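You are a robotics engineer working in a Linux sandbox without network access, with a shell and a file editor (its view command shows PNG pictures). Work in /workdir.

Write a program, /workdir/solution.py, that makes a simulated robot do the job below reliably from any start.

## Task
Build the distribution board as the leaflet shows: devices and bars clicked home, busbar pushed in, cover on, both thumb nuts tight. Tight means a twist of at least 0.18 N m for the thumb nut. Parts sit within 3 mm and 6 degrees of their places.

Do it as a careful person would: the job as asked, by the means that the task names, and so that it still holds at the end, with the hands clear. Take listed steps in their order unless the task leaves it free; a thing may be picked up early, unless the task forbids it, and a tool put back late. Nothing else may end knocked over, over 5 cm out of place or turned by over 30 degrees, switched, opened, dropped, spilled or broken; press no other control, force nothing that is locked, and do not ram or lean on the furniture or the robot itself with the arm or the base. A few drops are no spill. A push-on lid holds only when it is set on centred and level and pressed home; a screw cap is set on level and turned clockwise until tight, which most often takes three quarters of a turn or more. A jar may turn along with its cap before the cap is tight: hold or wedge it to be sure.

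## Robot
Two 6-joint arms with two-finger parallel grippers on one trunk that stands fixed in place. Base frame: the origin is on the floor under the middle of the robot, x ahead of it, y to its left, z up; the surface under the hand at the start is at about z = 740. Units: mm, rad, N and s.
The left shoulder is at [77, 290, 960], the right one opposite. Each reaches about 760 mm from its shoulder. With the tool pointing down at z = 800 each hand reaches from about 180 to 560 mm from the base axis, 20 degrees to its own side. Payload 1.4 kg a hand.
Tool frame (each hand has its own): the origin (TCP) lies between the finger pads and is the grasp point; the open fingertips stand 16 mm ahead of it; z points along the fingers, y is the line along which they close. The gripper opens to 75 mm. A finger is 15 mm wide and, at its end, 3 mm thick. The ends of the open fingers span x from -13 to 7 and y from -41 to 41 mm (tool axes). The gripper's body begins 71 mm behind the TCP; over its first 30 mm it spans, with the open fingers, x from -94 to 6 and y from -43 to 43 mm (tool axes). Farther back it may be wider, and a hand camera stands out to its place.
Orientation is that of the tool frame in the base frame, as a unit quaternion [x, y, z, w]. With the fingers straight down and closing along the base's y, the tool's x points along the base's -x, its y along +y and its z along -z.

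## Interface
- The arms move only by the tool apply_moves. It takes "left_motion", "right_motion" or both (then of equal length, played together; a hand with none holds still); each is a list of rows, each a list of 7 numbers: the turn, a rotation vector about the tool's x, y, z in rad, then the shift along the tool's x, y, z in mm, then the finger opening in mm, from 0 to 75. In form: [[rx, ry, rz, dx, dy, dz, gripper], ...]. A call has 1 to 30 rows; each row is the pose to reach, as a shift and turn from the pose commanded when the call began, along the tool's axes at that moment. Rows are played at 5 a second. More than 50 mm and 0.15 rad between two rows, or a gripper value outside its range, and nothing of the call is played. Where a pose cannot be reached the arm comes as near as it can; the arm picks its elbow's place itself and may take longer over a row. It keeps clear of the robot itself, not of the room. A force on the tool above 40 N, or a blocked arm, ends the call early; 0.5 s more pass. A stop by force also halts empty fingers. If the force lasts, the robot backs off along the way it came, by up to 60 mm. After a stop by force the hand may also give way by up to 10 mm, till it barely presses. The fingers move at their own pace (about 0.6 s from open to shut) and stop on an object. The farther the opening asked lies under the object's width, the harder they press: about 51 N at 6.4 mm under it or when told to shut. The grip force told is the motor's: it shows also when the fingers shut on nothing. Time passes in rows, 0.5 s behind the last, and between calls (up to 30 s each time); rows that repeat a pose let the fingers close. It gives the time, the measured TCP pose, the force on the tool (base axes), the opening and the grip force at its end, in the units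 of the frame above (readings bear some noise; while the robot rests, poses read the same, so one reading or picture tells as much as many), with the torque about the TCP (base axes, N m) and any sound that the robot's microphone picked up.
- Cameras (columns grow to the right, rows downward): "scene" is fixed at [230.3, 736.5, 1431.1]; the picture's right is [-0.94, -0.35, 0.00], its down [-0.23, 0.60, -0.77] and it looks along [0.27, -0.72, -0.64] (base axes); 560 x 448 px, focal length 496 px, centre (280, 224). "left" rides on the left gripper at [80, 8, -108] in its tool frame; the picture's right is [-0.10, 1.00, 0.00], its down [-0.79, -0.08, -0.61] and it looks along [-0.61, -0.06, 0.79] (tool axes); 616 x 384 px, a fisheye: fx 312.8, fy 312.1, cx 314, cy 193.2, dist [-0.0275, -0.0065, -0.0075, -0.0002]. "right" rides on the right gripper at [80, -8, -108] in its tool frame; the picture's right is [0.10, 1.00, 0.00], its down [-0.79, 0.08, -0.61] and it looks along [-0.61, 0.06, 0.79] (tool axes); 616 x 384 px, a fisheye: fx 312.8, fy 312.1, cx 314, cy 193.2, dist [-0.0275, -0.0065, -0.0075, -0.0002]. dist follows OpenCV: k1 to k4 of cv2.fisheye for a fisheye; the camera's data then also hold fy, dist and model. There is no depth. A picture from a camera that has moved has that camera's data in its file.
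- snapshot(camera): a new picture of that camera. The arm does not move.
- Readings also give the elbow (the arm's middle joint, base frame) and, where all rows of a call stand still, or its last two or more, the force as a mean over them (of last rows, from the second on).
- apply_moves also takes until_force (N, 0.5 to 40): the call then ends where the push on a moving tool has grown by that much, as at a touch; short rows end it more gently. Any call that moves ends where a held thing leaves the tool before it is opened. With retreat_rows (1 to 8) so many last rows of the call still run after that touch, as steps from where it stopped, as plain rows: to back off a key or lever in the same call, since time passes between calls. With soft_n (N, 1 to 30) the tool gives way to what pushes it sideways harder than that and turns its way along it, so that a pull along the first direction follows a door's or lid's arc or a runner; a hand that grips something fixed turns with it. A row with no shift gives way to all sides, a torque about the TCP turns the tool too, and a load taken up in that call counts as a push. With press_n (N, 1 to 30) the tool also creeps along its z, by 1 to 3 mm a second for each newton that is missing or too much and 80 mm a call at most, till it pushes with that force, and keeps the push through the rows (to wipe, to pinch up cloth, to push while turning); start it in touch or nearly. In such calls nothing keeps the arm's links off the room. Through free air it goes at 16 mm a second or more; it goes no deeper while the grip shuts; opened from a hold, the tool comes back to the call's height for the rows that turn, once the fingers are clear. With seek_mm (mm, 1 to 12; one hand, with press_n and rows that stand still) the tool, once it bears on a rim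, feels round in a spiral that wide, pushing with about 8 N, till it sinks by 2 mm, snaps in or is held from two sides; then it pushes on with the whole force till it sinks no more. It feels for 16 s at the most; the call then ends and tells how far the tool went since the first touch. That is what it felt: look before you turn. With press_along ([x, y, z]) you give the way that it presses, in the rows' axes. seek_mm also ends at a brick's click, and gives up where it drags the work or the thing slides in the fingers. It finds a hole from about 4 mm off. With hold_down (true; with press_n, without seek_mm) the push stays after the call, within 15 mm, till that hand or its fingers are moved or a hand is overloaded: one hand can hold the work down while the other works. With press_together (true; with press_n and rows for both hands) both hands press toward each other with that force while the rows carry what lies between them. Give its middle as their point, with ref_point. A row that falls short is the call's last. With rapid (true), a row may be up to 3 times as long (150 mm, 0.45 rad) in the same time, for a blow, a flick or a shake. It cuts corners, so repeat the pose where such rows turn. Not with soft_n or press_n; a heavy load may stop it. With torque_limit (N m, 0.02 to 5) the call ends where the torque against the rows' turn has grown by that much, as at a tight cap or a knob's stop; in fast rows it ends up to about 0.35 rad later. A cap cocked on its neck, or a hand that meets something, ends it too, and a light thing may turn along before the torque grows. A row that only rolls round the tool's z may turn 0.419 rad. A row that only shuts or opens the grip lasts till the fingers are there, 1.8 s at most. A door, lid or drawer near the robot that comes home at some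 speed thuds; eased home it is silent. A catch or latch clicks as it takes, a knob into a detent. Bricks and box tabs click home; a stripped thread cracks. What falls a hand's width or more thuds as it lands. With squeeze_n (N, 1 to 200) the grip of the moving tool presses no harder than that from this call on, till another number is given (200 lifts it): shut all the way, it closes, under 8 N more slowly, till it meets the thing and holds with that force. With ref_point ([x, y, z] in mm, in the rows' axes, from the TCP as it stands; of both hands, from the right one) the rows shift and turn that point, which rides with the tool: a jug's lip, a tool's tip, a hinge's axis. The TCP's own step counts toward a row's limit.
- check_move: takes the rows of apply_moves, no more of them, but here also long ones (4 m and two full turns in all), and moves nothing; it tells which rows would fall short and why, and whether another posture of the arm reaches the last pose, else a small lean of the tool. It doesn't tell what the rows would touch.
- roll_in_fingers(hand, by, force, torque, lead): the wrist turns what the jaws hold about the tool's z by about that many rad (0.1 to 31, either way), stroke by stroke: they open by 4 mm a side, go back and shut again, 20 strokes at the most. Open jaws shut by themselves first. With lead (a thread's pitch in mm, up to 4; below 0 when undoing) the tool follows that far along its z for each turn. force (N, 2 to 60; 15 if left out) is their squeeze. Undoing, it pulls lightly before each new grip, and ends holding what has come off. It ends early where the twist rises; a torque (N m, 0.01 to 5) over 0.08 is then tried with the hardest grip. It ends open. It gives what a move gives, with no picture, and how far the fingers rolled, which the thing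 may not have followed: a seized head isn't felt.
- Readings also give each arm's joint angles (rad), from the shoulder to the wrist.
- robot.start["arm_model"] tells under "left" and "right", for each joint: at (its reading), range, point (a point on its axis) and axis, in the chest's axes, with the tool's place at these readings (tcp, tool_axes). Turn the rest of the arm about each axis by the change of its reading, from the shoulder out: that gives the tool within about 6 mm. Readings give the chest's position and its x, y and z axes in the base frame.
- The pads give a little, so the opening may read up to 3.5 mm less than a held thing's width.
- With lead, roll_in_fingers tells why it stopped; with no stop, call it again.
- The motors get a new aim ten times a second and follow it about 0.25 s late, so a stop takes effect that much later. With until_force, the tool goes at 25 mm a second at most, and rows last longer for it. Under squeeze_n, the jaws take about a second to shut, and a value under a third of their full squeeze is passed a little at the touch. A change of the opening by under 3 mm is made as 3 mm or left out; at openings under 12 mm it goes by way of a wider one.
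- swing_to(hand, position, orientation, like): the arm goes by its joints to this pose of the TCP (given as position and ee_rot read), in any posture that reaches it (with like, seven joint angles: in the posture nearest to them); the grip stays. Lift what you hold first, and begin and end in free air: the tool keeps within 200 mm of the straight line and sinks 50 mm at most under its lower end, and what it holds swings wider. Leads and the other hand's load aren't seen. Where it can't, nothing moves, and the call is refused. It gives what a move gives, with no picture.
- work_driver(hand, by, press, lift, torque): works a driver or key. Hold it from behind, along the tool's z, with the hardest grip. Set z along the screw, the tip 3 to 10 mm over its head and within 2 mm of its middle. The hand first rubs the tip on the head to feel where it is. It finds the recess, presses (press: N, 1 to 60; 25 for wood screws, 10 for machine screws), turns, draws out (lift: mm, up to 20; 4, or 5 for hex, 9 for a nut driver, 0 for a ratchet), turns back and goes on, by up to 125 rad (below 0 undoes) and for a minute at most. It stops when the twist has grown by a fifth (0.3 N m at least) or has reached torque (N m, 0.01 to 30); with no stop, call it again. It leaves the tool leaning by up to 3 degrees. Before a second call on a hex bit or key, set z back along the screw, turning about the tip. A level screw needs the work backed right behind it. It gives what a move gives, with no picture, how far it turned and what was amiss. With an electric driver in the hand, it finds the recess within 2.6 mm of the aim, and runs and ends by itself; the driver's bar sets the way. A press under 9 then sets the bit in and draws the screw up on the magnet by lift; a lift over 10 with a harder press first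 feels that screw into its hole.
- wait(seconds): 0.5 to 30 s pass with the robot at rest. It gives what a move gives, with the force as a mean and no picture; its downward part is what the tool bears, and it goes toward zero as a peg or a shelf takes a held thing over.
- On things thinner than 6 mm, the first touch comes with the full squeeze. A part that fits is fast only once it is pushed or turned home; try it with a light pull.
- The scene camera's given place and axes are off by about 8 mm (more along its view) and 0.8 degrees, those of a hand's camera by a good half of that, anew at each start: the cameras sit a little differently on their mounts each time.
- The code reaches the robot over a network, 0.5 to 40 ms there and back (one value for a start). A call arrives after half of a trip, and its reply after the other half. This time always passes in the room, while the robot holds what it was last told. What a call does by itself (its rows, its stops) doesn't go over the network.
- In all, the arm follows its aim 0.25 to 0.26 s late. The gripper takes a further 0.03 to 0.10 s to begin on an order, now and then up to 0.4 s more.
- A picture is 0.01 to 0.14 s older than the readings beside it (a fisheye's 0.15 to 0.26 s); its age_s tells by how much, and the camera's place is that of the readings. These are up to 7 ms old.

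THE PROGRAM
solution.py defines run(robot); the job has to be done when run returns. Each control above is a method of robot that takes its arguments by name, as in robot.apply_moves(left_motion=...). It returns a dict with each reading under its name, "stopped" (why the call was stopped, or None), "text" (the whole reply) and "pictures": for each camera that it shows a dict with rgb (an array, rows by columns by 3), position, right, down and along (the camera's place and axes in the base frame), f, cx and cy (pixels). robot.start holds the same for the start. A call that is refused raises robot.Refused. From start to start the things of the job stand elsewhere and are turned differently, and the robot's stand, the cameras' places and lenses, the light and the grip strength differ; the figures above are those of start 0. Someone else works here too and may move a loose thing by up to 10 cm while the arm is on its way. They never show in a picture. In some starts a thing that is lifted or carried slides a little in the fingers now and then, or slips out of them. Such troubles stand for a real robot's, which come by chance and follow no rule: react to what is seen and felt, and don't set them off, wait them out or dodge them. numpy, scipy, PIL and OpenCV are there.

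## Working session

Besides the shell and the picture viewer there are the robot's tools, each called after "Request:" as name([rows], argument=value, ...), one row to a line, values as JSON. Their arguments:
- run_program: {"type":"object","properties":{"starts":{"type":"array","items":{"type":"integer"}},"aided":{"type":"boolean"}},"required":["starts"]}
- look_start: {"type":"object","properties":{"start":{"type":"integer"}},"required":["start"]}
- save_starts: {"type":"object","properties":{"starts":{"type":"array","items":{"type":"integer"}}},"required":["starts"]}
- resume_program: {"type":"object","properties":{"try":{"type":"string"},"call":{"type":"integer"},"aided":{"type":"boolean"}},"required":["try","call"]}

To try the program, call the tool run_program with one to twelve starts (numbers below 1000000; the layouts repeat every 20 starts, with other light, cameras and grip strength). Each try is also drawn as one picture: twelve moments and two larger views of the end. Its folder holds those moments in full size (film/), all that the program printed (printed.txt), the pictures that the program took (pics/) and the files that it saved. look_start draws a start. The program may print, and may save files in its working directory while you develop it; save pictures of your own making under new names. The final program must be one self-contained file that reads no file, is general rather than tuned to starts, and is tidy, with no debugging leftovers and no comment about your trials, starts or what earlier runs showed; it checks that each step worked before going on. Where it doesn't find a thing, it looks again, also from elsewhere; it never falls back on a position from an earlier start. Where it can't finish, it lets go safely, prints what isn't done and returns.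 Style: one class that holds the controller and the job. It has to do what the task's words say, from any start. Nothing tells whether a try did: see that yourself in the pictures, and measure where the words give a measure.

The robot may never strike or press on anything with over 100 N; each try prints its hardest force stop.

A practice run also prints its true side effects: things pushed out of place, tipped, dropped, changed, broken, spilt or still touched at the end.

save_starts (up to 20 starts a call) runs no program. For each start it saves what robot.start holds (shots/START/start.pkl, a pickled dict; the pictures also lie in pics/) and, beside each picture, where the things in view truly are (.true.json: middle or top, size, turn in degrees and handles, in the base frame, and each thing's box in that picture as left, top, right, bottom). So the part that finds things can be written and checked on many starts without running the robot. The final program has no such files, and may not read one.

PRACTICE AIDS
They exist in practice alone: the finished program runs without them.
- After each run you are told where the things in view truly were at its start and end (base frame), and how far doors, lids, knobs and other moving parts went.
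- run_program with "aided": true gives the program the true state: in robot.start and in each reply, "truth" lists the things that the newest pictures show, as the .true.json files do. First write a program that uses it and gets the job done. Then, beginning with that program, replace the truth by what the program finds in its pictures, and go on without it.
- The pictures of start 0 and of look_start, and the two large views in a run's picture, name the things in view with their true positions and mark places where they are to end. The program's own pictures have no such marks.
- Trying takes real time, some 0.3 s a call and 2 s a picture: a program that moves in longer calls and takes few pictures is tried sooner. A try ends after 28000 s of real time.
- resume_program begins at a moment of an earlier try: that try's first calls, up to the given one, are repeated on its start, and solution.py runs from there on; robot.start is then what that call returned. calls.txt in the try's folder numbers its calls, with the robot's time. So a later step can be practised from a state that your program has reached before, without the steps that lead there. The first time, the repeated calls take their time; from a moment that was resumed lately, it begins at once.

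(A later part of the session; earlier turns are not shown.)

```bash
cd /workdir && cat src/r_job.py; grep -n "NUT\|UPSIDE_DOWN\|ON_END\|ON_SIDE" src/b_models.py src/e_detect.py src/f_hunt.py src/n_find.py src/p_handle.py src/m_job.py
```

```text
    # ---- the job

    def seat_of(self, part):
        return next(seat for sort, seat in LEAFLET[len(self.mounted):] if sort is part.sort)

    def advance(self, part, aside=False, shunned=()):
        """Makes one move that brings a part nearer to its seat; tells whether there was any to make."""
        if self.on_stud(part):
            return self.finish_nut(part)
        move = self.plan(part, self.seat_of(part), aside, shunned)
        if not move.taking < 8 and len(shunned) < 2:
            for other in self.in_the_way(part):
                if not any(other is spared for spared in shunned) and self.advance(other, True, (*shunned, part)):
                    return True
        if not (move.taking < 10 and np.isfinite(move.cost)) and self.drag(part):
            return True
        if not np.isfinite(move.cost):
            self.log("NONE", part.sort.name)  # dev
            return False
        self.log_plan(part, move)  # dev
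        if self.pick(part, move):
            if move.place is None:
                self.install(move.arm, move.seat)
            else:
                self.set_down(move.arm, move.place)
        return True

    def part_to_clear(self):
        """A loose part that lies awry, or that the growing assembly would hide, or None."""
        for part in self.loose:
            if not (part.cleared or self.on_stud(part)):
                now, later = (self.grip_costs(part.sort, part.pose, self.fixed_obstacles(mounted)).min()
                              for mounted in (self.mounted, self.mounted_before(part.sort, self.seat_of(part))))
                if later > min(now + 0.7, 5) or not resting(part.sort, part.pose):
                    return part
                part.cleared = True
        return None

    def next_part(self):
        """The part for the leaflet's next step: one that was left on the board, or else the easiest to take."""
        return min(self.needed(), key=lambda part: (resting(part.sort, part.pose),
                                                    self.grip_costs(part.sort, part.pose, self.obstacles(part)).min()))

    def build(self):
        """Works through the leaflet, till it is done or one step has taken too many tries."""
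        done = tries = 0
        while len(self.mounted) < len(LEAFLET) and tries < 28:
            self.checkpoint("step")  # dev
            if not all(any(self.put_back(arm) for _ in range(3)) for arm in self.arms if arm.held):
                break
            self.find_missing()
            if self.clicks < 0 and self.mounted:
                self.check_last()
            if not self.needed():
                break
            part = self.part_to_clear() if tries < 14 else None
            if part:
                self.log("EARLY", part.sort.name)  # dev
                pose = part.pose
                part.cleared = not self.advance(part, True) or apart(pose, part.pose)[0] > 50
            elif not self.advance(part := self.next_part()):
                self.lose(part)
                tries += 6
            done, tries = (len(self.mounted), 0) if len(self.mounted) > done else (done, tries + 1)

    def work(self):
        """Does the job, takes the hands clear, and tells what is not done."""
        try:
            if self.look_round():
                self.build()
            else:
                print("The board was not found.")
        except (self.robot.Refused, ValueError, IndexError) as error:
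            import traceback; traceback.print_exc()  # dev
            print("Stopped:", error)
        for arm in self.readiest_arms():
            if arm.held:
                self.put_back(arm)
            self.park(arm)
        for sort, _ in LEAFLET[len(self.mounted):]:
            print("Not done:", sort.name)
src/b_models.py:94:                holds + housing_holds(half_width), [UPRIGHT, *ON_SIDE, *ON_END], mark=CLIP)
src/b_models.py:107:UPRIGHT, UPSIDE_DOWN = np.eye(4), turn(X, 180)
src/b_models.py:108:ON_SIDE, ON_END = [turn(Y, -90), turn(Y, 90)], [turn(X, 90), turn(X, -90)]
src/b_models.py:122:              [UPRIGHT, *ON_SIDE, *ON_END, UPSIDE_DOWN], mark=CLIP)
src/b_models.py:125:                 hold(X, 9.8, z=(22,))], [UPRIGHT, ON_SIDE[0], UPSIDE_DOWN], twins=2)
src/b_models.py:129:                  hold(X, 12.6, z=(20, 24))], [UPRIGHT, ON_SIDE[0], *ON_END, UPSIDE_DOWN], twins=2, mark=WINDOW)
src/b_models.py:141:NUT = kind("thumb nut", prism("black", 12, 13.1, (3, 12.5)) + prism("brass", 8, 7.5, (0, 3)), way_in(STUD_TOP),
src/b_models.py:143:            for angle in range(0, 180, 30)], [UPRIGHT, UPSIDE_DOWN, ON_END[0]], twins=12)
src/b_models.py:153:           (NUT, shift(-133, 0, 51.5)), (NUT, shift(133, 0, 51.5))]
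src/e_detect.py:197:    return Record(sort=guess.sort, pose=grounded(guess.sort, guess.pose @ middle @ UPSIDE_DOWN @ inverse(middle)))
src/f_hunt.py:95:                     for yaw in range(0, 360, 6) for side in (UPRIGHT, UPSIDE_DOWN, *ON_SIDE, *ON_END)])
src/p_handle.py:341:            if self.screw_on(arm, board @ seat) if part.sort is NUT else self.push_in(arm, board, seat):
```

```bash
cd /workdir && cat src/p_handle.py
```

```text
    # ---- handling parts

    def best_fit(self, views, form, expected, starts, others, firm, enough):
        """Fits a shape from one start after another, till one of them shows enough of its edges."""
        best = Record(score=-1)
        for start in starts:
            best = max(best, fit_pose(views, form, start, REACHES, others, firm, expected), key=lambda fit: fit.score)
            if best.score > enough:
                break
        return best

    def refit(self, part, view, spread=15):
        """Fits a loose part, whose place is known within some millimetres, to a view."""
        starts = [shift(x, y) @ part.pose for x, y in itertools.product((0, -spread / 2, spread / 2), repeat=2)]
        return self.best_fit([view], part.sort.form, part.pose, starts, self.things(without=part),
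                             leeway(part.sort, part.pose, spread, 10), 0.55)

    def locate(self, part, view, spread=15):
        """The pose at which a view shows a loose part, or None if it is gone. A hidden part is taken on trust;
        one that is not where it was may have tipped over, so it has to show clearly."""
        fit = self.refit(part, view, spread)
        gain, area = colour_gain(view, part.sort.form, fit.pose, self.things(without=part), 2)
        self.log("refit", part.sort.name, fit.score, gain / (area + 1), fit.count, fit.pose[:3, 3] - part.pose[:3, 3], apart(fit.pose, part.pose)[1])  # dev
        if fit.count < 20:
            return part.pose
        needed = 0.3 if apart(fit.pose, part.pose)[0] < 8 else 0.55
        if credit(Record(edges=fit.score, colours=gain / (area + 1))) < needed or gain < -0.25 * area:
            self.lose(part)
            return None
        part.pose = grounded(part.sort, fit.pose) if resting(part.sort, part.pose) else fit.pose
        return fit.pose

    def check_grip(self, view):
        """Finds how the part sits in the fingers; tells whether that is about as expected."""
        arm = view.arm
        form, expected = arm.held.sort.form, self.pose(arm)
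        firm = firmness(arm.grip @ shift(*PAD), (4, 0.4, 4), (1, 6, 1))
        fits = [fit_pose([view], form, expected, (5, 3, 2, 2), self.things(), firm, expected)]

        def merit(option):
            """A fit counts less if it lies far off, or if it hides some of the edges that it has to explain."""
            shown = min(option.count / fits[0].count, 1)
            return option.score * shown ** 0.5 - np.dot(apart(option.pose, expected), (0.01, 0.005))

        for slide in np.eye(4), shift(z=6), shift(x=6), shift(x=-6), *(turn(Y, tilt) for tilt in (-10, 10, -22, 22)):
            start = self.tool(arm) @ shift(*PAD) @ slide @ shift(*-PAD) @ inverse(arm.grip)
            fits.append(fit_pose([view], form, start, REACHES, self.things(), firm, expected))
            if merit(fits[-1]) > 0.45:
                break
        fit = max(fits, key=merit)
        self.log("grip", fit.score, fit.count, untwist(inverse(arm.grip) @ inverse(fit.pose) @ self.tool(arm)) * [1, 1, 1, 57, 57, 57])  # dev
        arm.grip = inverse(fit.pose) @ self.tool(arm)
        return apart(fit.pose, expected)[0] < 5

    def holding(self, arm):
        """Tells whether a hand still holds its part; if not, that part counts as lost."""
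        if self.slipped(arm):
            self.log("LOST", arm.held.sort.name, self.read(arm, "width"), arm.width)  # dev
            part, tool = arm.held, self.tool(arm)
            self.let_go(arm)
            self.lose(part)
            self.mishaps.append((arm, tool))
        return arm.held is not None

    def take_aim(self, part, move):
        """Brings the open hand before a loose part; gives the tool pose that takes it, or None if the move won't do."""
        def tool_at(pose):
            return skewed(pose @ move.grip, move.skew)

        arm, planned = move.arm, tool_at(part.pose)
        sight = unit(middle_of(part) - (planned @ shift(z=-HOVER) @ arm.mount)[:3, 3])
        # A low camera hardly tells how far away a part is, so it looks from above first.
        overview = sight[2] > -0.55 and self.look_at(arm, middle_of(part), 0.4 * sight - Z, 200)
        if overview and self.locate(part, overview) is None:
            return None
        hover = tool_at(part.pose) @ shift(z=-HOVER)
        if not self.travel(arm, self.posture(arm, hover), min(move.width + SPARE, 75)):
            return None
        seen = self.locate(part, self.snap(arm), 2 if overview else 15)
        if seen is None or np.greater(apart(tool_at(seen), hover @ shift(z=HOVER)), (16, 10)).any():
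            return None
        cost = self.holding_cost(arm, tool_at(part.pose), move.width, self.obstacles(without=part))
        self.log("aim", cost, move.taking, apart(tool_at(part.pose), planned)[0])  # dev
        return tool_at(seen) if cost < move.taking + 4 or apart(tool_at(part.pose), planned)[0] < 3 else None

    def pick(self, part, move, lift=18):
        """Takes a loose part; tells whether it is held."""
        arm, planned = move.arm, skewed(part.pose @ move.grip, move.skew)
        tool = self.take_aim(part, move)
        if tool is None:
            self.log("REPLAN")  # dev
            self.mishaps.append((arm, planned))
            return False
        arrived = (self.settle(arm, tool @ shift(z=-22), 1.6)
                   and np.linalg.norm(self.servo(arm, tool @ shift(z=-8))) < 9
                   and self.settle(arm, tool, 1.2, tries=3))
        if not arrived:
            self.log("BLOCKED PICK")  # dev
            self.mishaps.append((arm, planned))
            self.glide(arm, tool @ shift(z=-HOVER))
            return False
        off = untwist(inverse(tool) @ self.tool(arm))
        self.hold(arm, 2, 0)
        self.hold(arm, 2)
        arm.held, arm.grip, arm.width = part, move.grip @ twist(off * (1, 0, 1, 0, 1, 0)), move.width
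        self.loose = [other for other in self.loose if other is not part]
        if self.holding(arm):
            self.glide(arm, shift(z=lift) @ self.pose(arm))
        return self.holding(arm)

    def let_go(self, arm, force=(0, 0, 0)):
        """Eases off, down to some force, opens the fingers and draws them back."""
        part, pose = arm.held, self.pose(arm)
        eased = self.bearing(arm, pose, np.array(force))
        part.pose, arm.held, arm.grip = pose, None, np.eye(4)
        self.aim_at(arm, eased + 0.5 * arm.trim, 25.0)
        tool = self.tool(arm)
        self.hold(arm, 2, min(max(arm.width, self.read(arm, "width")) + SPARE, 75))
        self.glide(arm, tool @ shift(z=-HOVER), 14.0)

    def set_down(self, arm, place):
        """Stands the held part on the table; tells whether the hand is free."""
        part = arm.held
        arrived = self.travel(arm, self.posture(arm, shift(z=20) @ place))
        if arrived:
            self.check_grip(self.snap(arm))
        tool = shift(z=4) @ place @ arm.grip
        if not (arrived and np.isfinite(self.holding_cost(arm, tool, arm.width, self.obstacles()))):
            self.mishaps.append((arm, place @ arm.grip))
            return arm.held is None
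        self.settle(arm, shift(z=7) @ place, 2.0)
        self.push(arm, shift(z=-2) @ place, -3 * Z, step=4.0)
        self.log("down", untwist(inverse(place) @ self.pose(arm)) * [1, 1, 1, 57, 57, 57])  # dev
        if self.holding(arm):
            self.let_go(arm)
            self.loose.append(part)
            part.pose = grounded(part.sort, part.pose)
            if apart(part.pose, place)[1] > 15:
                self.lose(part)
        return True

    def put_back(self, arm):
        """Sets the held part down wherever that is easiest, tilted if it has turned too far in the fingers.
        It may not be as it was taken to be, so it is then sought afresh. Tells whether the hand is free."""
        part, middle, solids = arm.held, arm.held.sort.middle, self.obstacles()
        level = self.free_places(part, ())[0]
        tilted = DOWN @ inverse(arm.grip)
        tilted = shift(*-carry(tilted, middle)[:2], -carry(tilted, part.sort.form.corners)[..., 2].min()) @ tilted
        places = np.concatenate([level, [shift(*carry(place, middle)[:2], TABLE_TOP) @ turn(Z, 40 * k) @ tilted
                                         for k, place in enumerate(level)]])
        tools = places @ arm.grip
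        costs = (self.reach_costs(arm, tools) + np.linalg.norm(tools[:, :3, 3] - self.tool(arm)[:3, 3], axis=1) / 200
                 + np.repeat((0, 15), len(level)) + [self.table_cost(tool, arm.width) for tool in tools])
        options = [(costs[k] + self.room_cost(arm, tools[k], arm.width, solids), k) for k in costs.argsort()[:80]]
        free = any(self.set_down(arm, places[k]) for cost, k in sorted(options)[:2] if np.isfinite(cost))
        self.log("PUTBACK", part.sort.name, free)  # dev
        if any(other is part for other in self.loose):
            self.lose(part)
        return free

    def drag(self, part):
        """Slides a part that is hard to take where it lies, with a fingertip on its top; tells whether it tried."""
        slide = self.plan_drag(part)
        if slide is None:
            return False
        arm, planned = slide.arm, middle_of(part)
        self.log("DRAG", part.sort.name, arm.name, planned, slide.way, slide.tool[:3, 2])  # dev
        arrived = self.travel(arm, self.posture(arm, shift(z=30) @ slide.tool @ shift(z=-20)), 0)
        seen = self.locate(part, self.snap(arm)) if arrived else None
        if seen is None or np.linalg.norm(carry(seen, part.sort.middle) - planned) > 15:
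            self.mishaps.append((arm, slide.tool))
            return True
        tool = shift(*carry(seen, part.sort.middle) - planned) @ slide.tool
        self.settle(arm, shift(z=8) @ tool, 1.5)
        self.push(arm, tool, -4 * Z, TIP)
        steps = np.linspace(0, slide.way, int(np.linalg.norm(slide.way) / 5))
        self.play(arm, [self.bearing(arm, shift(*step) @ tool, -4 * Z, TIP) + arm.trim for step in steps])
        self.glide(arm, shift(z=30) @ self.tool(arm))
        part.pose = shift(*slide.way) @ part.pose
        self.lose(part)
        return True

    # ---- fitting parts

    def sight_assembly(self, view, others):
        """The pose of the board as one view finds it, which is the most exact for that hand near that place."""
        form = joined([(BOARD, np.eye(4))] + [(part.sort.form, part.seat) for part in self.mounted])
        others = others + [(part.sort.form, part.pose) for part in self.loose]
        starts = [shift(*view.camera[:3, :2] @ step) @ self.board for step in itertools.product((0, -6, 6), repeat=2)]
        fit = self.best_fit([view], form, self.board, starts, others, firmness(np.eye(4), 2.5, 0.3), 0.4)
        self.log("local board", fit.score, fit.count, untwist(inverse(self.board) @ fit.pose) * [1, 1, 1, 57, 57, 57])  # dev
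        return fit.pose

    def before(self, sort, seat, distance, aside=0.0):
        """The pose on the board of a part that is on its way into a seat."""
        return shift(*aside * sort.entry.aside - distance * sort.entry.way) @ seat

    def stand_by(self, arm, seat):
        """The posture in which a held part waits near its seat for the last look."""
        sort, solids, balls = arm.held.sort, self.obstacles(), self.riding_balls(arm, ())
        postures = [self.posture(arm, self.board @ self.before(sort, seat, sort.entry.lead + extra, aside))
                    for extra, aside in ((5, 14), (5, 9), (17, 14), (17, 9), (32, 9))]
        rooms = [min(self.gap(arm, angles, solids, balls), 9, 200 * slack(arm.chain, angles)) for angles in postures]
        return postures[np.argmax(rooms)]

    def ease_in(self, arm, board, seat):
        """Creeps up to a seat, and enters it only once the part is in line; tells whether the way was free."""
        sort = arm.held.sort
        way, depth = board[:3, :3] @ sort.entry.way, sort.entry.depth
        if not self.settle(arm, board @ self.before(sort, seat, sort.entry.lead, 5), 1.5, tries=4):
            return False
        for distance in np.arange(sort.entry.lead - 5, depth + 7, -5):
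            self.servo(arm, board @ self.before(sort, seat, distance, 5))
        distance = depth + 6.0
        while distance > 0:
            miss = self.servo(arm, board @ self.before(sort, seat, distance, 0.3))
            astray = np.linalg.norm(np.cross(miss, way))
            if astray > 7 or miss @ way < -11:
                return False
            distance -= 5 if distance < depth - 4 else 2.2 if astray < 0.9 or distance < depth + 1 else 0.6
        return True

    def drive(self, arm, pose, way, forces, point=(0, 0, 0)):
        """Pushes harder and harder till something clicks, then eases off."""
        for force in forces:
            whole = self.push(arm, pose, force * way, point)
            self.log("PUSH", force, untwist(inverse(pose) @ self.pose(arm)) * [1, 1, 1, 57, 57, 57])  # dev
            if self.clicks > 0 or not whole:
                break
        self.push(arm, pose, 2 * way, point)

    def inspect(self, arm, part, seat):
        """Looks at a part that should be in its seat; tells whether it shows near there, and the board's pose."""
        view = self.snap(arm)
        board = self.sight_assembly(view, [(part.sort.form, self.board @ seat)])
        others = [(form, board @ inverse(self.board) @ pose) for form, pose in self.fixtures()]
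        starts = [board @ self.before(part.sort, seat, distance, aside)
                  for distance, aside in ((0, 0), (5, 0), (part.sort.entry.depth, 0), (0, 6), (0, 12))]
        fit = self.best_fit([view], part.sort.form, starts[0], starts, others, firmness(np.eye(4), 4, 3), 0.5)
        self.log("INSPECT", part.sort.name, fit.score, fit.count, untwist(inverse(board @ seat) @ fit.pose) * [1, 1, 1, 57, 57, 57])  # dev
        part.pose = self.board @ inverse(board) @ fit.pose
        return fit.score > 0.25, board

    def press_home(self, part, seat, board):
        """Presses a part that lies in its seat with shut fingers; tells whether it clicked."""
        way, spot = board[:3, :3] @ part.sort.entry.way, carry(board @ seat, part.sort.entry.button)
        solids = solids_of(self.furniture() + self.things() + [(part.sort.form, self.board @ seat)])
        best = self.fingertip([carry(self.board @ seat, part.sort.entry.button)], way, solids)
        self.log("PRESS", best.cost, best.cost < 99 and (best.arm.name, best.tool[:3, 2]))  # dev
        if not np.isfinite(best.cost):
            return False
        arm, tool = best.arm, shift(*spot) @ best.tool
        self.loose.append(part)
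        away = shift(*-14 * way) @ tool @ shift(z=-10)
        arrived = self.travel(arm, self.posture(arm, away), 0)
        self.loose.pop()
        if not arrived:
            self.mishaps.append((arm, tool))
            return False
        tool = self.sight_assembly(self.snap(arm), [(part.sort.form, part.pose)]) @ inverse(board) @ tool
        self.settle(arm, shift(*-5 * way) @ tool, 1.0)
        self.servo(arm, tool)
        self.drive(arm, tool, unit(2 * way + tool[:3, 2]), (6, 14, 20, 24, 28, 32), TIP)
        self.glide(arm, away)
        return self.clicks > 0

    def press_in(self, arm, board, seat):
        """Pushes the held part, which has entered its seat, as far as it goes; tells whether it is in, or nearly."""
        entry = arm.held.sort.entry
        way, snug = board[:3, :3] @ entry.way, board[:3, :3] @ entry.snug

        def near(short):
            miss = (board @ seat - self.pose(arm))[:3, 3]
            self.log("SHORT", miss @ way, np.linalg.norm(np.cross(miss, way)), self.clicks > 0)  # dev
            return self.clicks > 0 or miss @ way < short and np.linalg.norm(np.cross(miss, way)) < short + 2

        if snug.any():
            self.push(arm, board @ seat, 0.5 * way + 4 * snug, step=8.0)
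        self.push(arm, board @ seat, 5 * way + 2 * snug)
        if near(7) and self.clicks <= 0:
            self.drive(arm, board @ seat, way, (9,) if entry.button is None else (10, 15, 19, 23, 27))
        return near(3.5)

    def push_in(self, arm, board, seat):
        """Puts the held part into a seat, and tells whether it is home; one that sticks is drawn back."""
        part, entry = arm.held, arm.held.sort.entry
        entered = self.ease_in(arm, board, seat) and self.press_in(arm, board, seat)
        self.log("ENTERED", entered, self.clicks > 0)  # dev
        if not self.holding(arm):
            return self.clicks > 0
        if not (entered or self.clicks > 0):
            arm.trim = np.zeros(6)
            self.glide(arm, board @ self.before(part.sort, inverse(board) @ self.pose(arm), entry.lead + 5, 2))
            return False
        self.let_go(arm, (entry.button is None) * 1.5 * board[:3, :3] @ entry.way)
        seen, board = self.inspect(arm, part, seat)
        placed = seen and np.less(apart(part.pose, self.board @ seat), (3.2, 5)).all()
        if self.clicks > 0:
            return True
        if placed and (entry.button is None or any(self.press_home(part, seat, board) for _ in range(2))):
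            return True
        self.loose.append(part)
        if not seen:
            self.lose(part)
        return False

    def tick_off(self, part, seat):
        part.seat, self.turned, self.clicks = seat, 0, 0
        self.mounted.append(part)

    def check_last(self):
        """After a catch has popped, presses the part that was fitted last home again or, if it is gone, seeks it."""
        part, self.clicks = self.mounted[-1], 0
        part.pose = self.board @ part.seat
        views = list(self.circle(self.readiest_arms(), middle_of(part), 4, 0.8))
        self.mounted.pop()
        self.log("AUDIT", part.sort.name, len(views), views and examine(part, views, self.things()).edges, views and examine(part, views, self.things()).colours)  # dev
        if views and credit(examine(part, views, self.things())) < 0.33:
            self.lose(part)
            self.find_missing()
        else:
            if part.sort.entry.button is not None:
                self.press_home(part, part.seat, self.board)
            self.tick_off(part, part.seat)

    def install(self, arm, seat):
        """Brings the held part into a seat, in a few goes. One that has slid far in the fingers gets a second look."""
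        part = arm.held
        for _ in range(4):
            if not (self.holding(arm) and self.travel(arm, self.stand_by(arm, seat))) or self.clicks < 0:
                break
            view = self.snap(arm)
            if not self.check_grip(view):
                continue
            board = self.sight_assembly(view, [(part.sort.form, self.pose(arm))])
            tool = self.board @ seat @ arm.grip
            hand = carry_balls(tool, np.vstack([arm.balls, finger_balls(arm.width)]))
            if clearance(self.obstacles(), hand) < -1.5 or slack_at(arm, tool) < -0.02:
                self.log("GRIP WONT DO")  # dev
                break
            if self.screw_on(arm, board @ seat) if part.sort is NUT else self.push_in(arm, board, seat):
                self.tick_off(part, seat)
                return
        self.mishaps.append((arm, self.board @ seat @ arm.grip))
```

```bash
cd /workdir && cat dev/walk.py; cat src/b_models.py | sed -n 60,154p
```

```text
# kinematic walk through the real controller on random layouts
import time,sys
exec(open('/workdir/dev/lib.py').read()); exec(open('/workdir/dev/truthpose.py').read())
OUT=[]; BB=BoardBuilder
def _log(b,*a):
    if a[0] in('NONE','DRAG','NO ROUTE','REPLAN','BLOCKED PICK','GRIP WONT DO','NUT ends','OOR'): OUT.append(' <%s %s>'%(a[0],' '.join(str(x)[:14] for x in a[1:3 if a[0]=='NUT ends' else 2])))
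BB.log=_log; BB.checkpoint=lambda *a,**k:None; BB.probe=lambda *a:''
def _lp(b,p,m):
    lean=lambda P:np.degrees(np.arccos(-(P@m.grip)[2,2]))
    OUT.append(' %s:%s%.0f[%.0f>%.0f]%s%s'%(p.sort.name[:2]+p.sort.name.split()[-1][:3],m.arm.name[0],m.cost,lean(p.pose),lean(b.board@m.seat if m.place is None else m.place),'s' if m.skew else '','|' if m.place is None else ''))
BB.log_plan=_lp
def _play(b,arm,path,openings=None):
    path=np.array(path); s=slack(arm.chain,path)
    if s.min()<-0.005:
        b.log('OOR','%s %.3f'%(sys._getframe(2).f_code.co_name,s.min())); b.reading['text']='out of reach'; return False
    b.reading['text']=''
    arm.aim=tool_pose(arm.chain,path[-1])
    if openings is not None: arm.opening=float(np.broadcast_to(openings,len(path))[-1])
    return True
BB.play=_play
BB.read_pose=lambda b,arm:arm.aim.copy() if hasattr(arm,'aim') else frame(Rotation.from_quat(b.reading[arm.name+'_ee_rot']).as_matrix(),b.reading[arm.name+'_position'])
BB.read=lambda b,arm,what:np.array(arm.width if arm.held else arm.opening)
BB.slipped=lambda b,arm:False
BB.snap=lambda b,arm:Record(arm=arm)
BB.locate=lambda b,part,view,spread=15:part.pose
BB.check_grip=lambda b,v:True
BB.sight_assembly=lambda b,v,o:b.board
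BB.push=lambda b,arm,pose,force,point=(0,0,0),step=24.:b.glide(arm,pose)
def _drive(b,*a): b.clicks+=1; return True
BB.drive=_drive
BB.inspect=lambda b,arm,part,seat:(True,b.board)
BB.find_stud=lambda b,arm,seat:b.glide(arm,seat@shift(z=6))
def _tn(b,*a): b.turned=2200; return True
BB.turn_nut=_tn
def _fm(b):
    for p in b.lost: p.cleared=False; p.pose=grounded(p.sort,p.pose); b.loose.append(p)
    b.lost=[]; b.unsure=False
BB.find_missing=_fm
BOARDS=json.load(open('/workdir/tmp/boards.json'))
def board_of(s): B=BOARDS[str(s)]; return np.array([round((B[0]+5)/50)*50-5,round((B[1]+30)/50)*50-30])
POOL=[]; FAR=0; NEAR=1e9; GAP=[]
def foot(p): return cv2.convexHull(np.float32(carry(p.pose,p.sort.form.corners).reshape(-1,3)[:,:2]))
def gap2(a,b):
    if cv2.intersectConvexConvex(a,b)[0]>0: return -1
    return min(min(-cv2.pointPolygonTest(v,tuple(map(float,q[0])),True) for q in u) for u,v in((a,b),(b,a)))
for s in range(20):
    P=parts_from_truth(json.load(open(f'/workdir/shots/{s}/pics/000_scene.true.json'))['things']); c=board_of(s)
    POOL.append([(p.sort,shift(*-c)@p.pose) for p in P])
    for p in P:
        m=middle_of(p); FAR=max(FAR,min(np.hypot(m[0]-77,m[1]-y) for y in(290,-290))); NEAR=min(NEAR,m[0])
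    F=[foot(p) for p in P]; GAP.append(min(gap2(a,b) for a,b in itertools.combinations(F,2)))
def mock(s):
    rng=np.random.default_rng(s); st=pickle.load(open(f'/workdir/shots/{s%20}/start.pkl','rb')); b=BB(Record(start=st)); b.reading=dict(st)
    c=np.array([rng.choice([445,495,545],p=[.15,.6,.25]),rng.choice([-180,-130,-80,-30,20,70])])
    b.board=shift(*c,748)@turn(Z,-90); b.leaflet=(LEAFLET_STAND,shift(c[0]+LEAF[0],c[1]+LEAF[1],740)); b.unsure=False
    b.outline=np.float32(OUTLINE+c); b.outline[:,0]=np.maximum(b.outline[:,0],150)
    F=[foot(Record(sort=Record(form=BOARD),pose=b.board)),cv2.convexHull(np.float32([[c[0]+LEAF[0]+x,c[1]+LEAF[1]+y] for x in(0,170) for y in(-212,212)]))]
    for k in list(range(16))+[15]:
        for _ in range(3000):
            sort,pose=POOL[rng.integers(20)][k]; m=carry(pose,sort.middle)
            spin=rng.uniform(-25,25) if pose[2,2]>.9 and sort in(*BREAKERS,MAIN_SWITCH,LEAKAGE_BREAKER,COVER) else rng.uniform(0,360)
            p=Record(sort=sort,cleared=False,pose=shift(*(c+m[:2]+rng.uniform(-35,35,2)))@turn(Z,spin)@shift(*-m[:2])@pose); m=middle_of(p); f=foot(p)
            if min(np.hypot(m[0]-77,m[1]-y) for y in(290,-290))<FAR and m[0]>NEAR and within(b.outline,np.c_[f[:,0],f[:,0,0]]).min()>15 and min(gap2(f,g) for g in F)>MINGAP: break
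        else: return None
        b.loose.append(p); F.append(f)
    for a in b.arms: a.errors=rng.normal(size=len(ERROR_SPREAD))*ERROR_SPREAD*0.8; a.doubt=0.
    return b
class U(pickle.Unpickler):
    def persistent_load(s,k): return None
    def find_class(s,m,n): return Record if n=='Record' else super().find_class(m,n)
_d=U(open(sorted(glob.glob('/workdir/runs/045_start0/cp*.pkl'))[0],'rb')).load()[0]
OUTLINE=np.array(_d['outline']).reshape(-1,2)-_d['board'][:2,3]; LEAF=(_d['leaflet'][1]-_d['board'])[:2,3]; MINGAP=20
if __name__=='__main__':
  if len(sys.argv)==1: print(FAR,NEAR,np.round(GAP),OUTLINE,LEAF)
  for s in map(int,sys.argv[1:]):
    b=mock(s); t=time.time(); OUT.clear()
    if b is None: print(s,'no layout'); continue
    for a in b.arms: b.park(a)
    b.build()
    ok=len(b.mounted)==17
    print(s,b.board[:2,3],'OK' if ok else 'FAIL %s'%LEAFLET[len(b.mounted)][0].name,sum(':' in o for o in OUT),'moves %.0fs'%(time.time()-t),(''.join(OUT) if os.environ.get('V') else ''.join(o for o in OUT if ':' not in o)[:600]),flush=True)
    return axis, width, list(itertools.product(x, y, z))


def way_in(depth, button=None, way=-Z, aside=(0, 0, 0), snug=(0, 0, 0), lead=8):
    """How a part goes into its seat: the way, how far before the seat it engages, the side that is free, the side
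    where it abuts, and how much earlier it has to be in line. A part that has to click has a spot for a fingertip."""
    return Record(depth=depth, button=button, way=way, aside=np.array(aside, float), snug=snug, lead=depth + lead)


def onto_rail(button):
    return way_in(5, button, aside=(1, 0.25, 0), snug=-X, lead=18)


def kind(name, pieces, entry, holds, stances, twins=1, mark=None):
    """A sort of part. Stances are the ways it can rest on the table, and twins is its symmetry about z."""
    form = shape(pieces)
    return Record(name=name, grips=None, form=form, entry=entry, holds=holds, mark=mark,
                  middle=(form.low + form.high) / 2, twins=[turn(Z, 360 * k / twins) for k in range(twins)],
                  stances=[shift(z=-carry(stance, form.corners)[..., 2].min()) @ stance for stance in stances])


def distinct(sorts):
    return list({sort.name: sort for sort in sorts}.values())


def housing_holds(half_width):
    return [hold(X, 2 * half_width, y=(-24, 0, 24), z=(34,)),
            hold(Z, 46, np.array([-4, 0, 4]) * (half_width // 8), (-33, 33), (23,))]


def device(name, half_width, nose, lever, extra=()):
    holds = [hold(Y, 44.6, x=np.arange(-6.0, 6.1, 3) * (half_width // 8), z=(59.5, 62)),
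             hold(X, 2 * half_width, z=(56,))]
    return kind(name, device_pieces(half_width, nose, lever) + list(extra), onto_rail((-3 * (half_width > 9), 10, 68)),
                holds + housing_holds(half_width), [UPRIGHT, *ON_SIDE, *ON_END], mark=CLIP)


def breaker(colour):
    return device(colour + " breaker", 8.8, colour, "grey" if colour == "black" else "black")


def terminal_bar(name, colour):
    return kind(name, box(colour, 28, 7, (0, 15.5)) + box("brass", 25, 3.4, (15.5, 21.5)), way_in(3.5, (0, 0, 22.5)),
                [hold(X, 56, y=(-5, -2.5, 0, 2.5, 5), z=(8, 12, 16)), hold(Y, 14, z=(11, 15)),
                 hold(Z, 21.5, (-12, 0, 12), (-5, -3, 3, 5), (10.7,))], [UPRIGHT, turn(X, 90)], twins=2)


UPRIGHT, UPSIDE_DOWN = np.eye(4), turn(X, 180)
ON_SIDE, ON_END = [turn(Y, -90), turn(Y, 90)], [turn(X, 90), turn(X, -90)]
# Small yellow or green marks tell which way round a part lies: their poses, and the turns that keep the part's outline.
CLIP = Record(pose=shift(0, -39.6, 1.5) @ turn(X, 90), flips=[UPRIGHT, turn(Z, 180)])
STRIPE = Record(pose=shift(60, -50, 2.5), flips=CLIP.flips)
WINDOW = Record(pose=shift(z=32) @ turn(Z, 90), flips=[shift(z=16) @ turn(X, 90 * k) @ shift(z=-16) for k in range(4)])

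MAIN_SWITCH = device("main switch", 17.7, "red", "red")
LEAKAGE_BREAKER = device("earth leakage breaker", 17.7, "white", "blue", box("orange", (5, 14), (3, 9), (68, 70.3)))
YELLOW, BLUE, GREEN, BLACK = (breaker(colour) for colour in ("yellow", "blue", "green", "black"))
NEUTRAL_BAR, EARTH_BAR = terminal_bar("neutral bar", "blue"), terminal_bar("earth bar", "green")
SOCKET = kind("arrester socket", rail_body("white", 8.8)
              + [piece for side in (-1, 1) for piece in box("grey", 8.8, sorted((17.8 * side, 22 * side)), (46, 62))
                 + box("grey", sorted((7 * side, 8.8 * side)), 17.8, (46, 54.5))],
              onto_rail((0, 0, 46)), [hold(Y, 44, x=(-6, -3, 0, 3, 6), z=(57, 59))] + housing_holds(8.8),
              [UPRIGHT, *ON_SIDE, *ON_END, UPSIDE_DOWN], mark=CLIP)
END_STOP = kind("end stop", rail_body("brown", 4.9, 26, 34), onto_rail((0.5, 0, 34)),
                [hold(Y, 52, x=(-8, -5, -2, 0, 2, 5, 8), z=(17, 25)), hold(Z, 29, (5, 7), z=(19.5,)),
                 hold(X, 9.8, z=(22,))], [UPRIGHT, ON_SIDE[0], UPSIDE_DOWN], twins=2)
CARTRIDGE = kind("arrester cartridge", box("orange", 6.3, 17, (0, 32)) + box("green", 3.5, 7, (31.9, 32.2)),
                 way_in(16, (0, 0, 32)),
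                 [hold(Y, 34, x=(-6, -3, 0, 3, 6), z=(16, 26, 29)), hold(Z, 32, x=(-5, -3, 3, 5), z=(16,)),
                  hold(X, 12.6, z=(20, 24))], [UPRIGHT, ON_SIDE[0], *ON_END, UPSIDE_DOWN], twins=2, mark=WINDOW)
BUSBAR = kind("busbar", box("grey", 63, 5, (0, 14)) + box("grey", 8, (-24, -5), (0, 14))
              + [piece for x in range(-54, 55, 18) for piece in box("copper", (x - 3, x + 3), (5, 16), (6, 8))],
              way_in(11, way=Y, aside=Z),
              [hold(X, 16, y=(-16, -19), z=(9, 11, 13)), hold(Y, 29, y=(-9.5,), z=(17,))], [UPRIGHT])
COVER = kind("cover", [piece for side in (-1, 1) for piece in
                       box("white", 147, sorted((23.5 * side, 58 * side)), (0, 2.5))
                       + box("white", sorted((105 * side, 147 * side)), 23.5, (0, 2.5))
                       + box("slate", 23, sorted((42.5 * side, 53.5 * side)), (2.5, 22.5))
                       + box("yellow", sorted((28 * side, 143 * side)), (-55, -45), (2.4, 2.6))],
             way_in(31), [hold(Y, 11, y=(-48, 48), z=(14,)), hold(X, 46, y=(-48, 48), z=(14,))], [UPRIGHT], mark=STRIPE)
STUD_TOP = 13.5  # how far a stud stands out of the cover
NUT = kind("thumb nut", prism("black", 12, 13.1, (3, 12.5)) + prism("brass", 8, 7.5, (0, 3)), way_in(STUD_TOP),
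           [hold(turn(Z, angle)[:3, 1], 25.3, z=(9.5, 11.5) if angle % 90 else (3, 6, 9.5, 11.5))
            for angle in range(0, 180, 30)], [UPRIGHT, UPSIDE_DOWN, ON_END[0]], twins=12)

# The leaflet's steps: each part with its seat on the board.
RAIL_LEVEL = 2.0
BREAKERS = (YELLOW, BLUE, GREEN, BLUE, BLACK, GREEN)
LEAFLET = [(NEUTRAL_BAR, shift(-55.2, 64)), (EARTH_BAR, shift(55.2, 64)),
           (MAIN_SWITCH, shift(-86.5, 0, RAIL_LEVEL)), (LEAKAGE_BREAKER, shift(-50.5, 0, RAIL_LEVEL)),
           *((sort, shift(-23.5 + 18 * k, 0, RAIL_LEVEL)) for k, sort in enumerate(BREAKERS)),
           (SOCKET, shift(84.5, 0, RAIL_LEVEL)), (END_STOP, shift(98.5, 0, RAIL_LEVEL)),
           (CARTRIDGE, shift(84.5, 0, RAIL_LEVEL + 46)), (BUSBAR, shift(12.5, -43, 20)), (COVER, shift(z=49)),
           (NUT, shift(-133, 0, 51.5)), (NUT, shift(133, 0, 51.5))]
SORTS = distinct(sort for sort, _ in LEAFLET)
```

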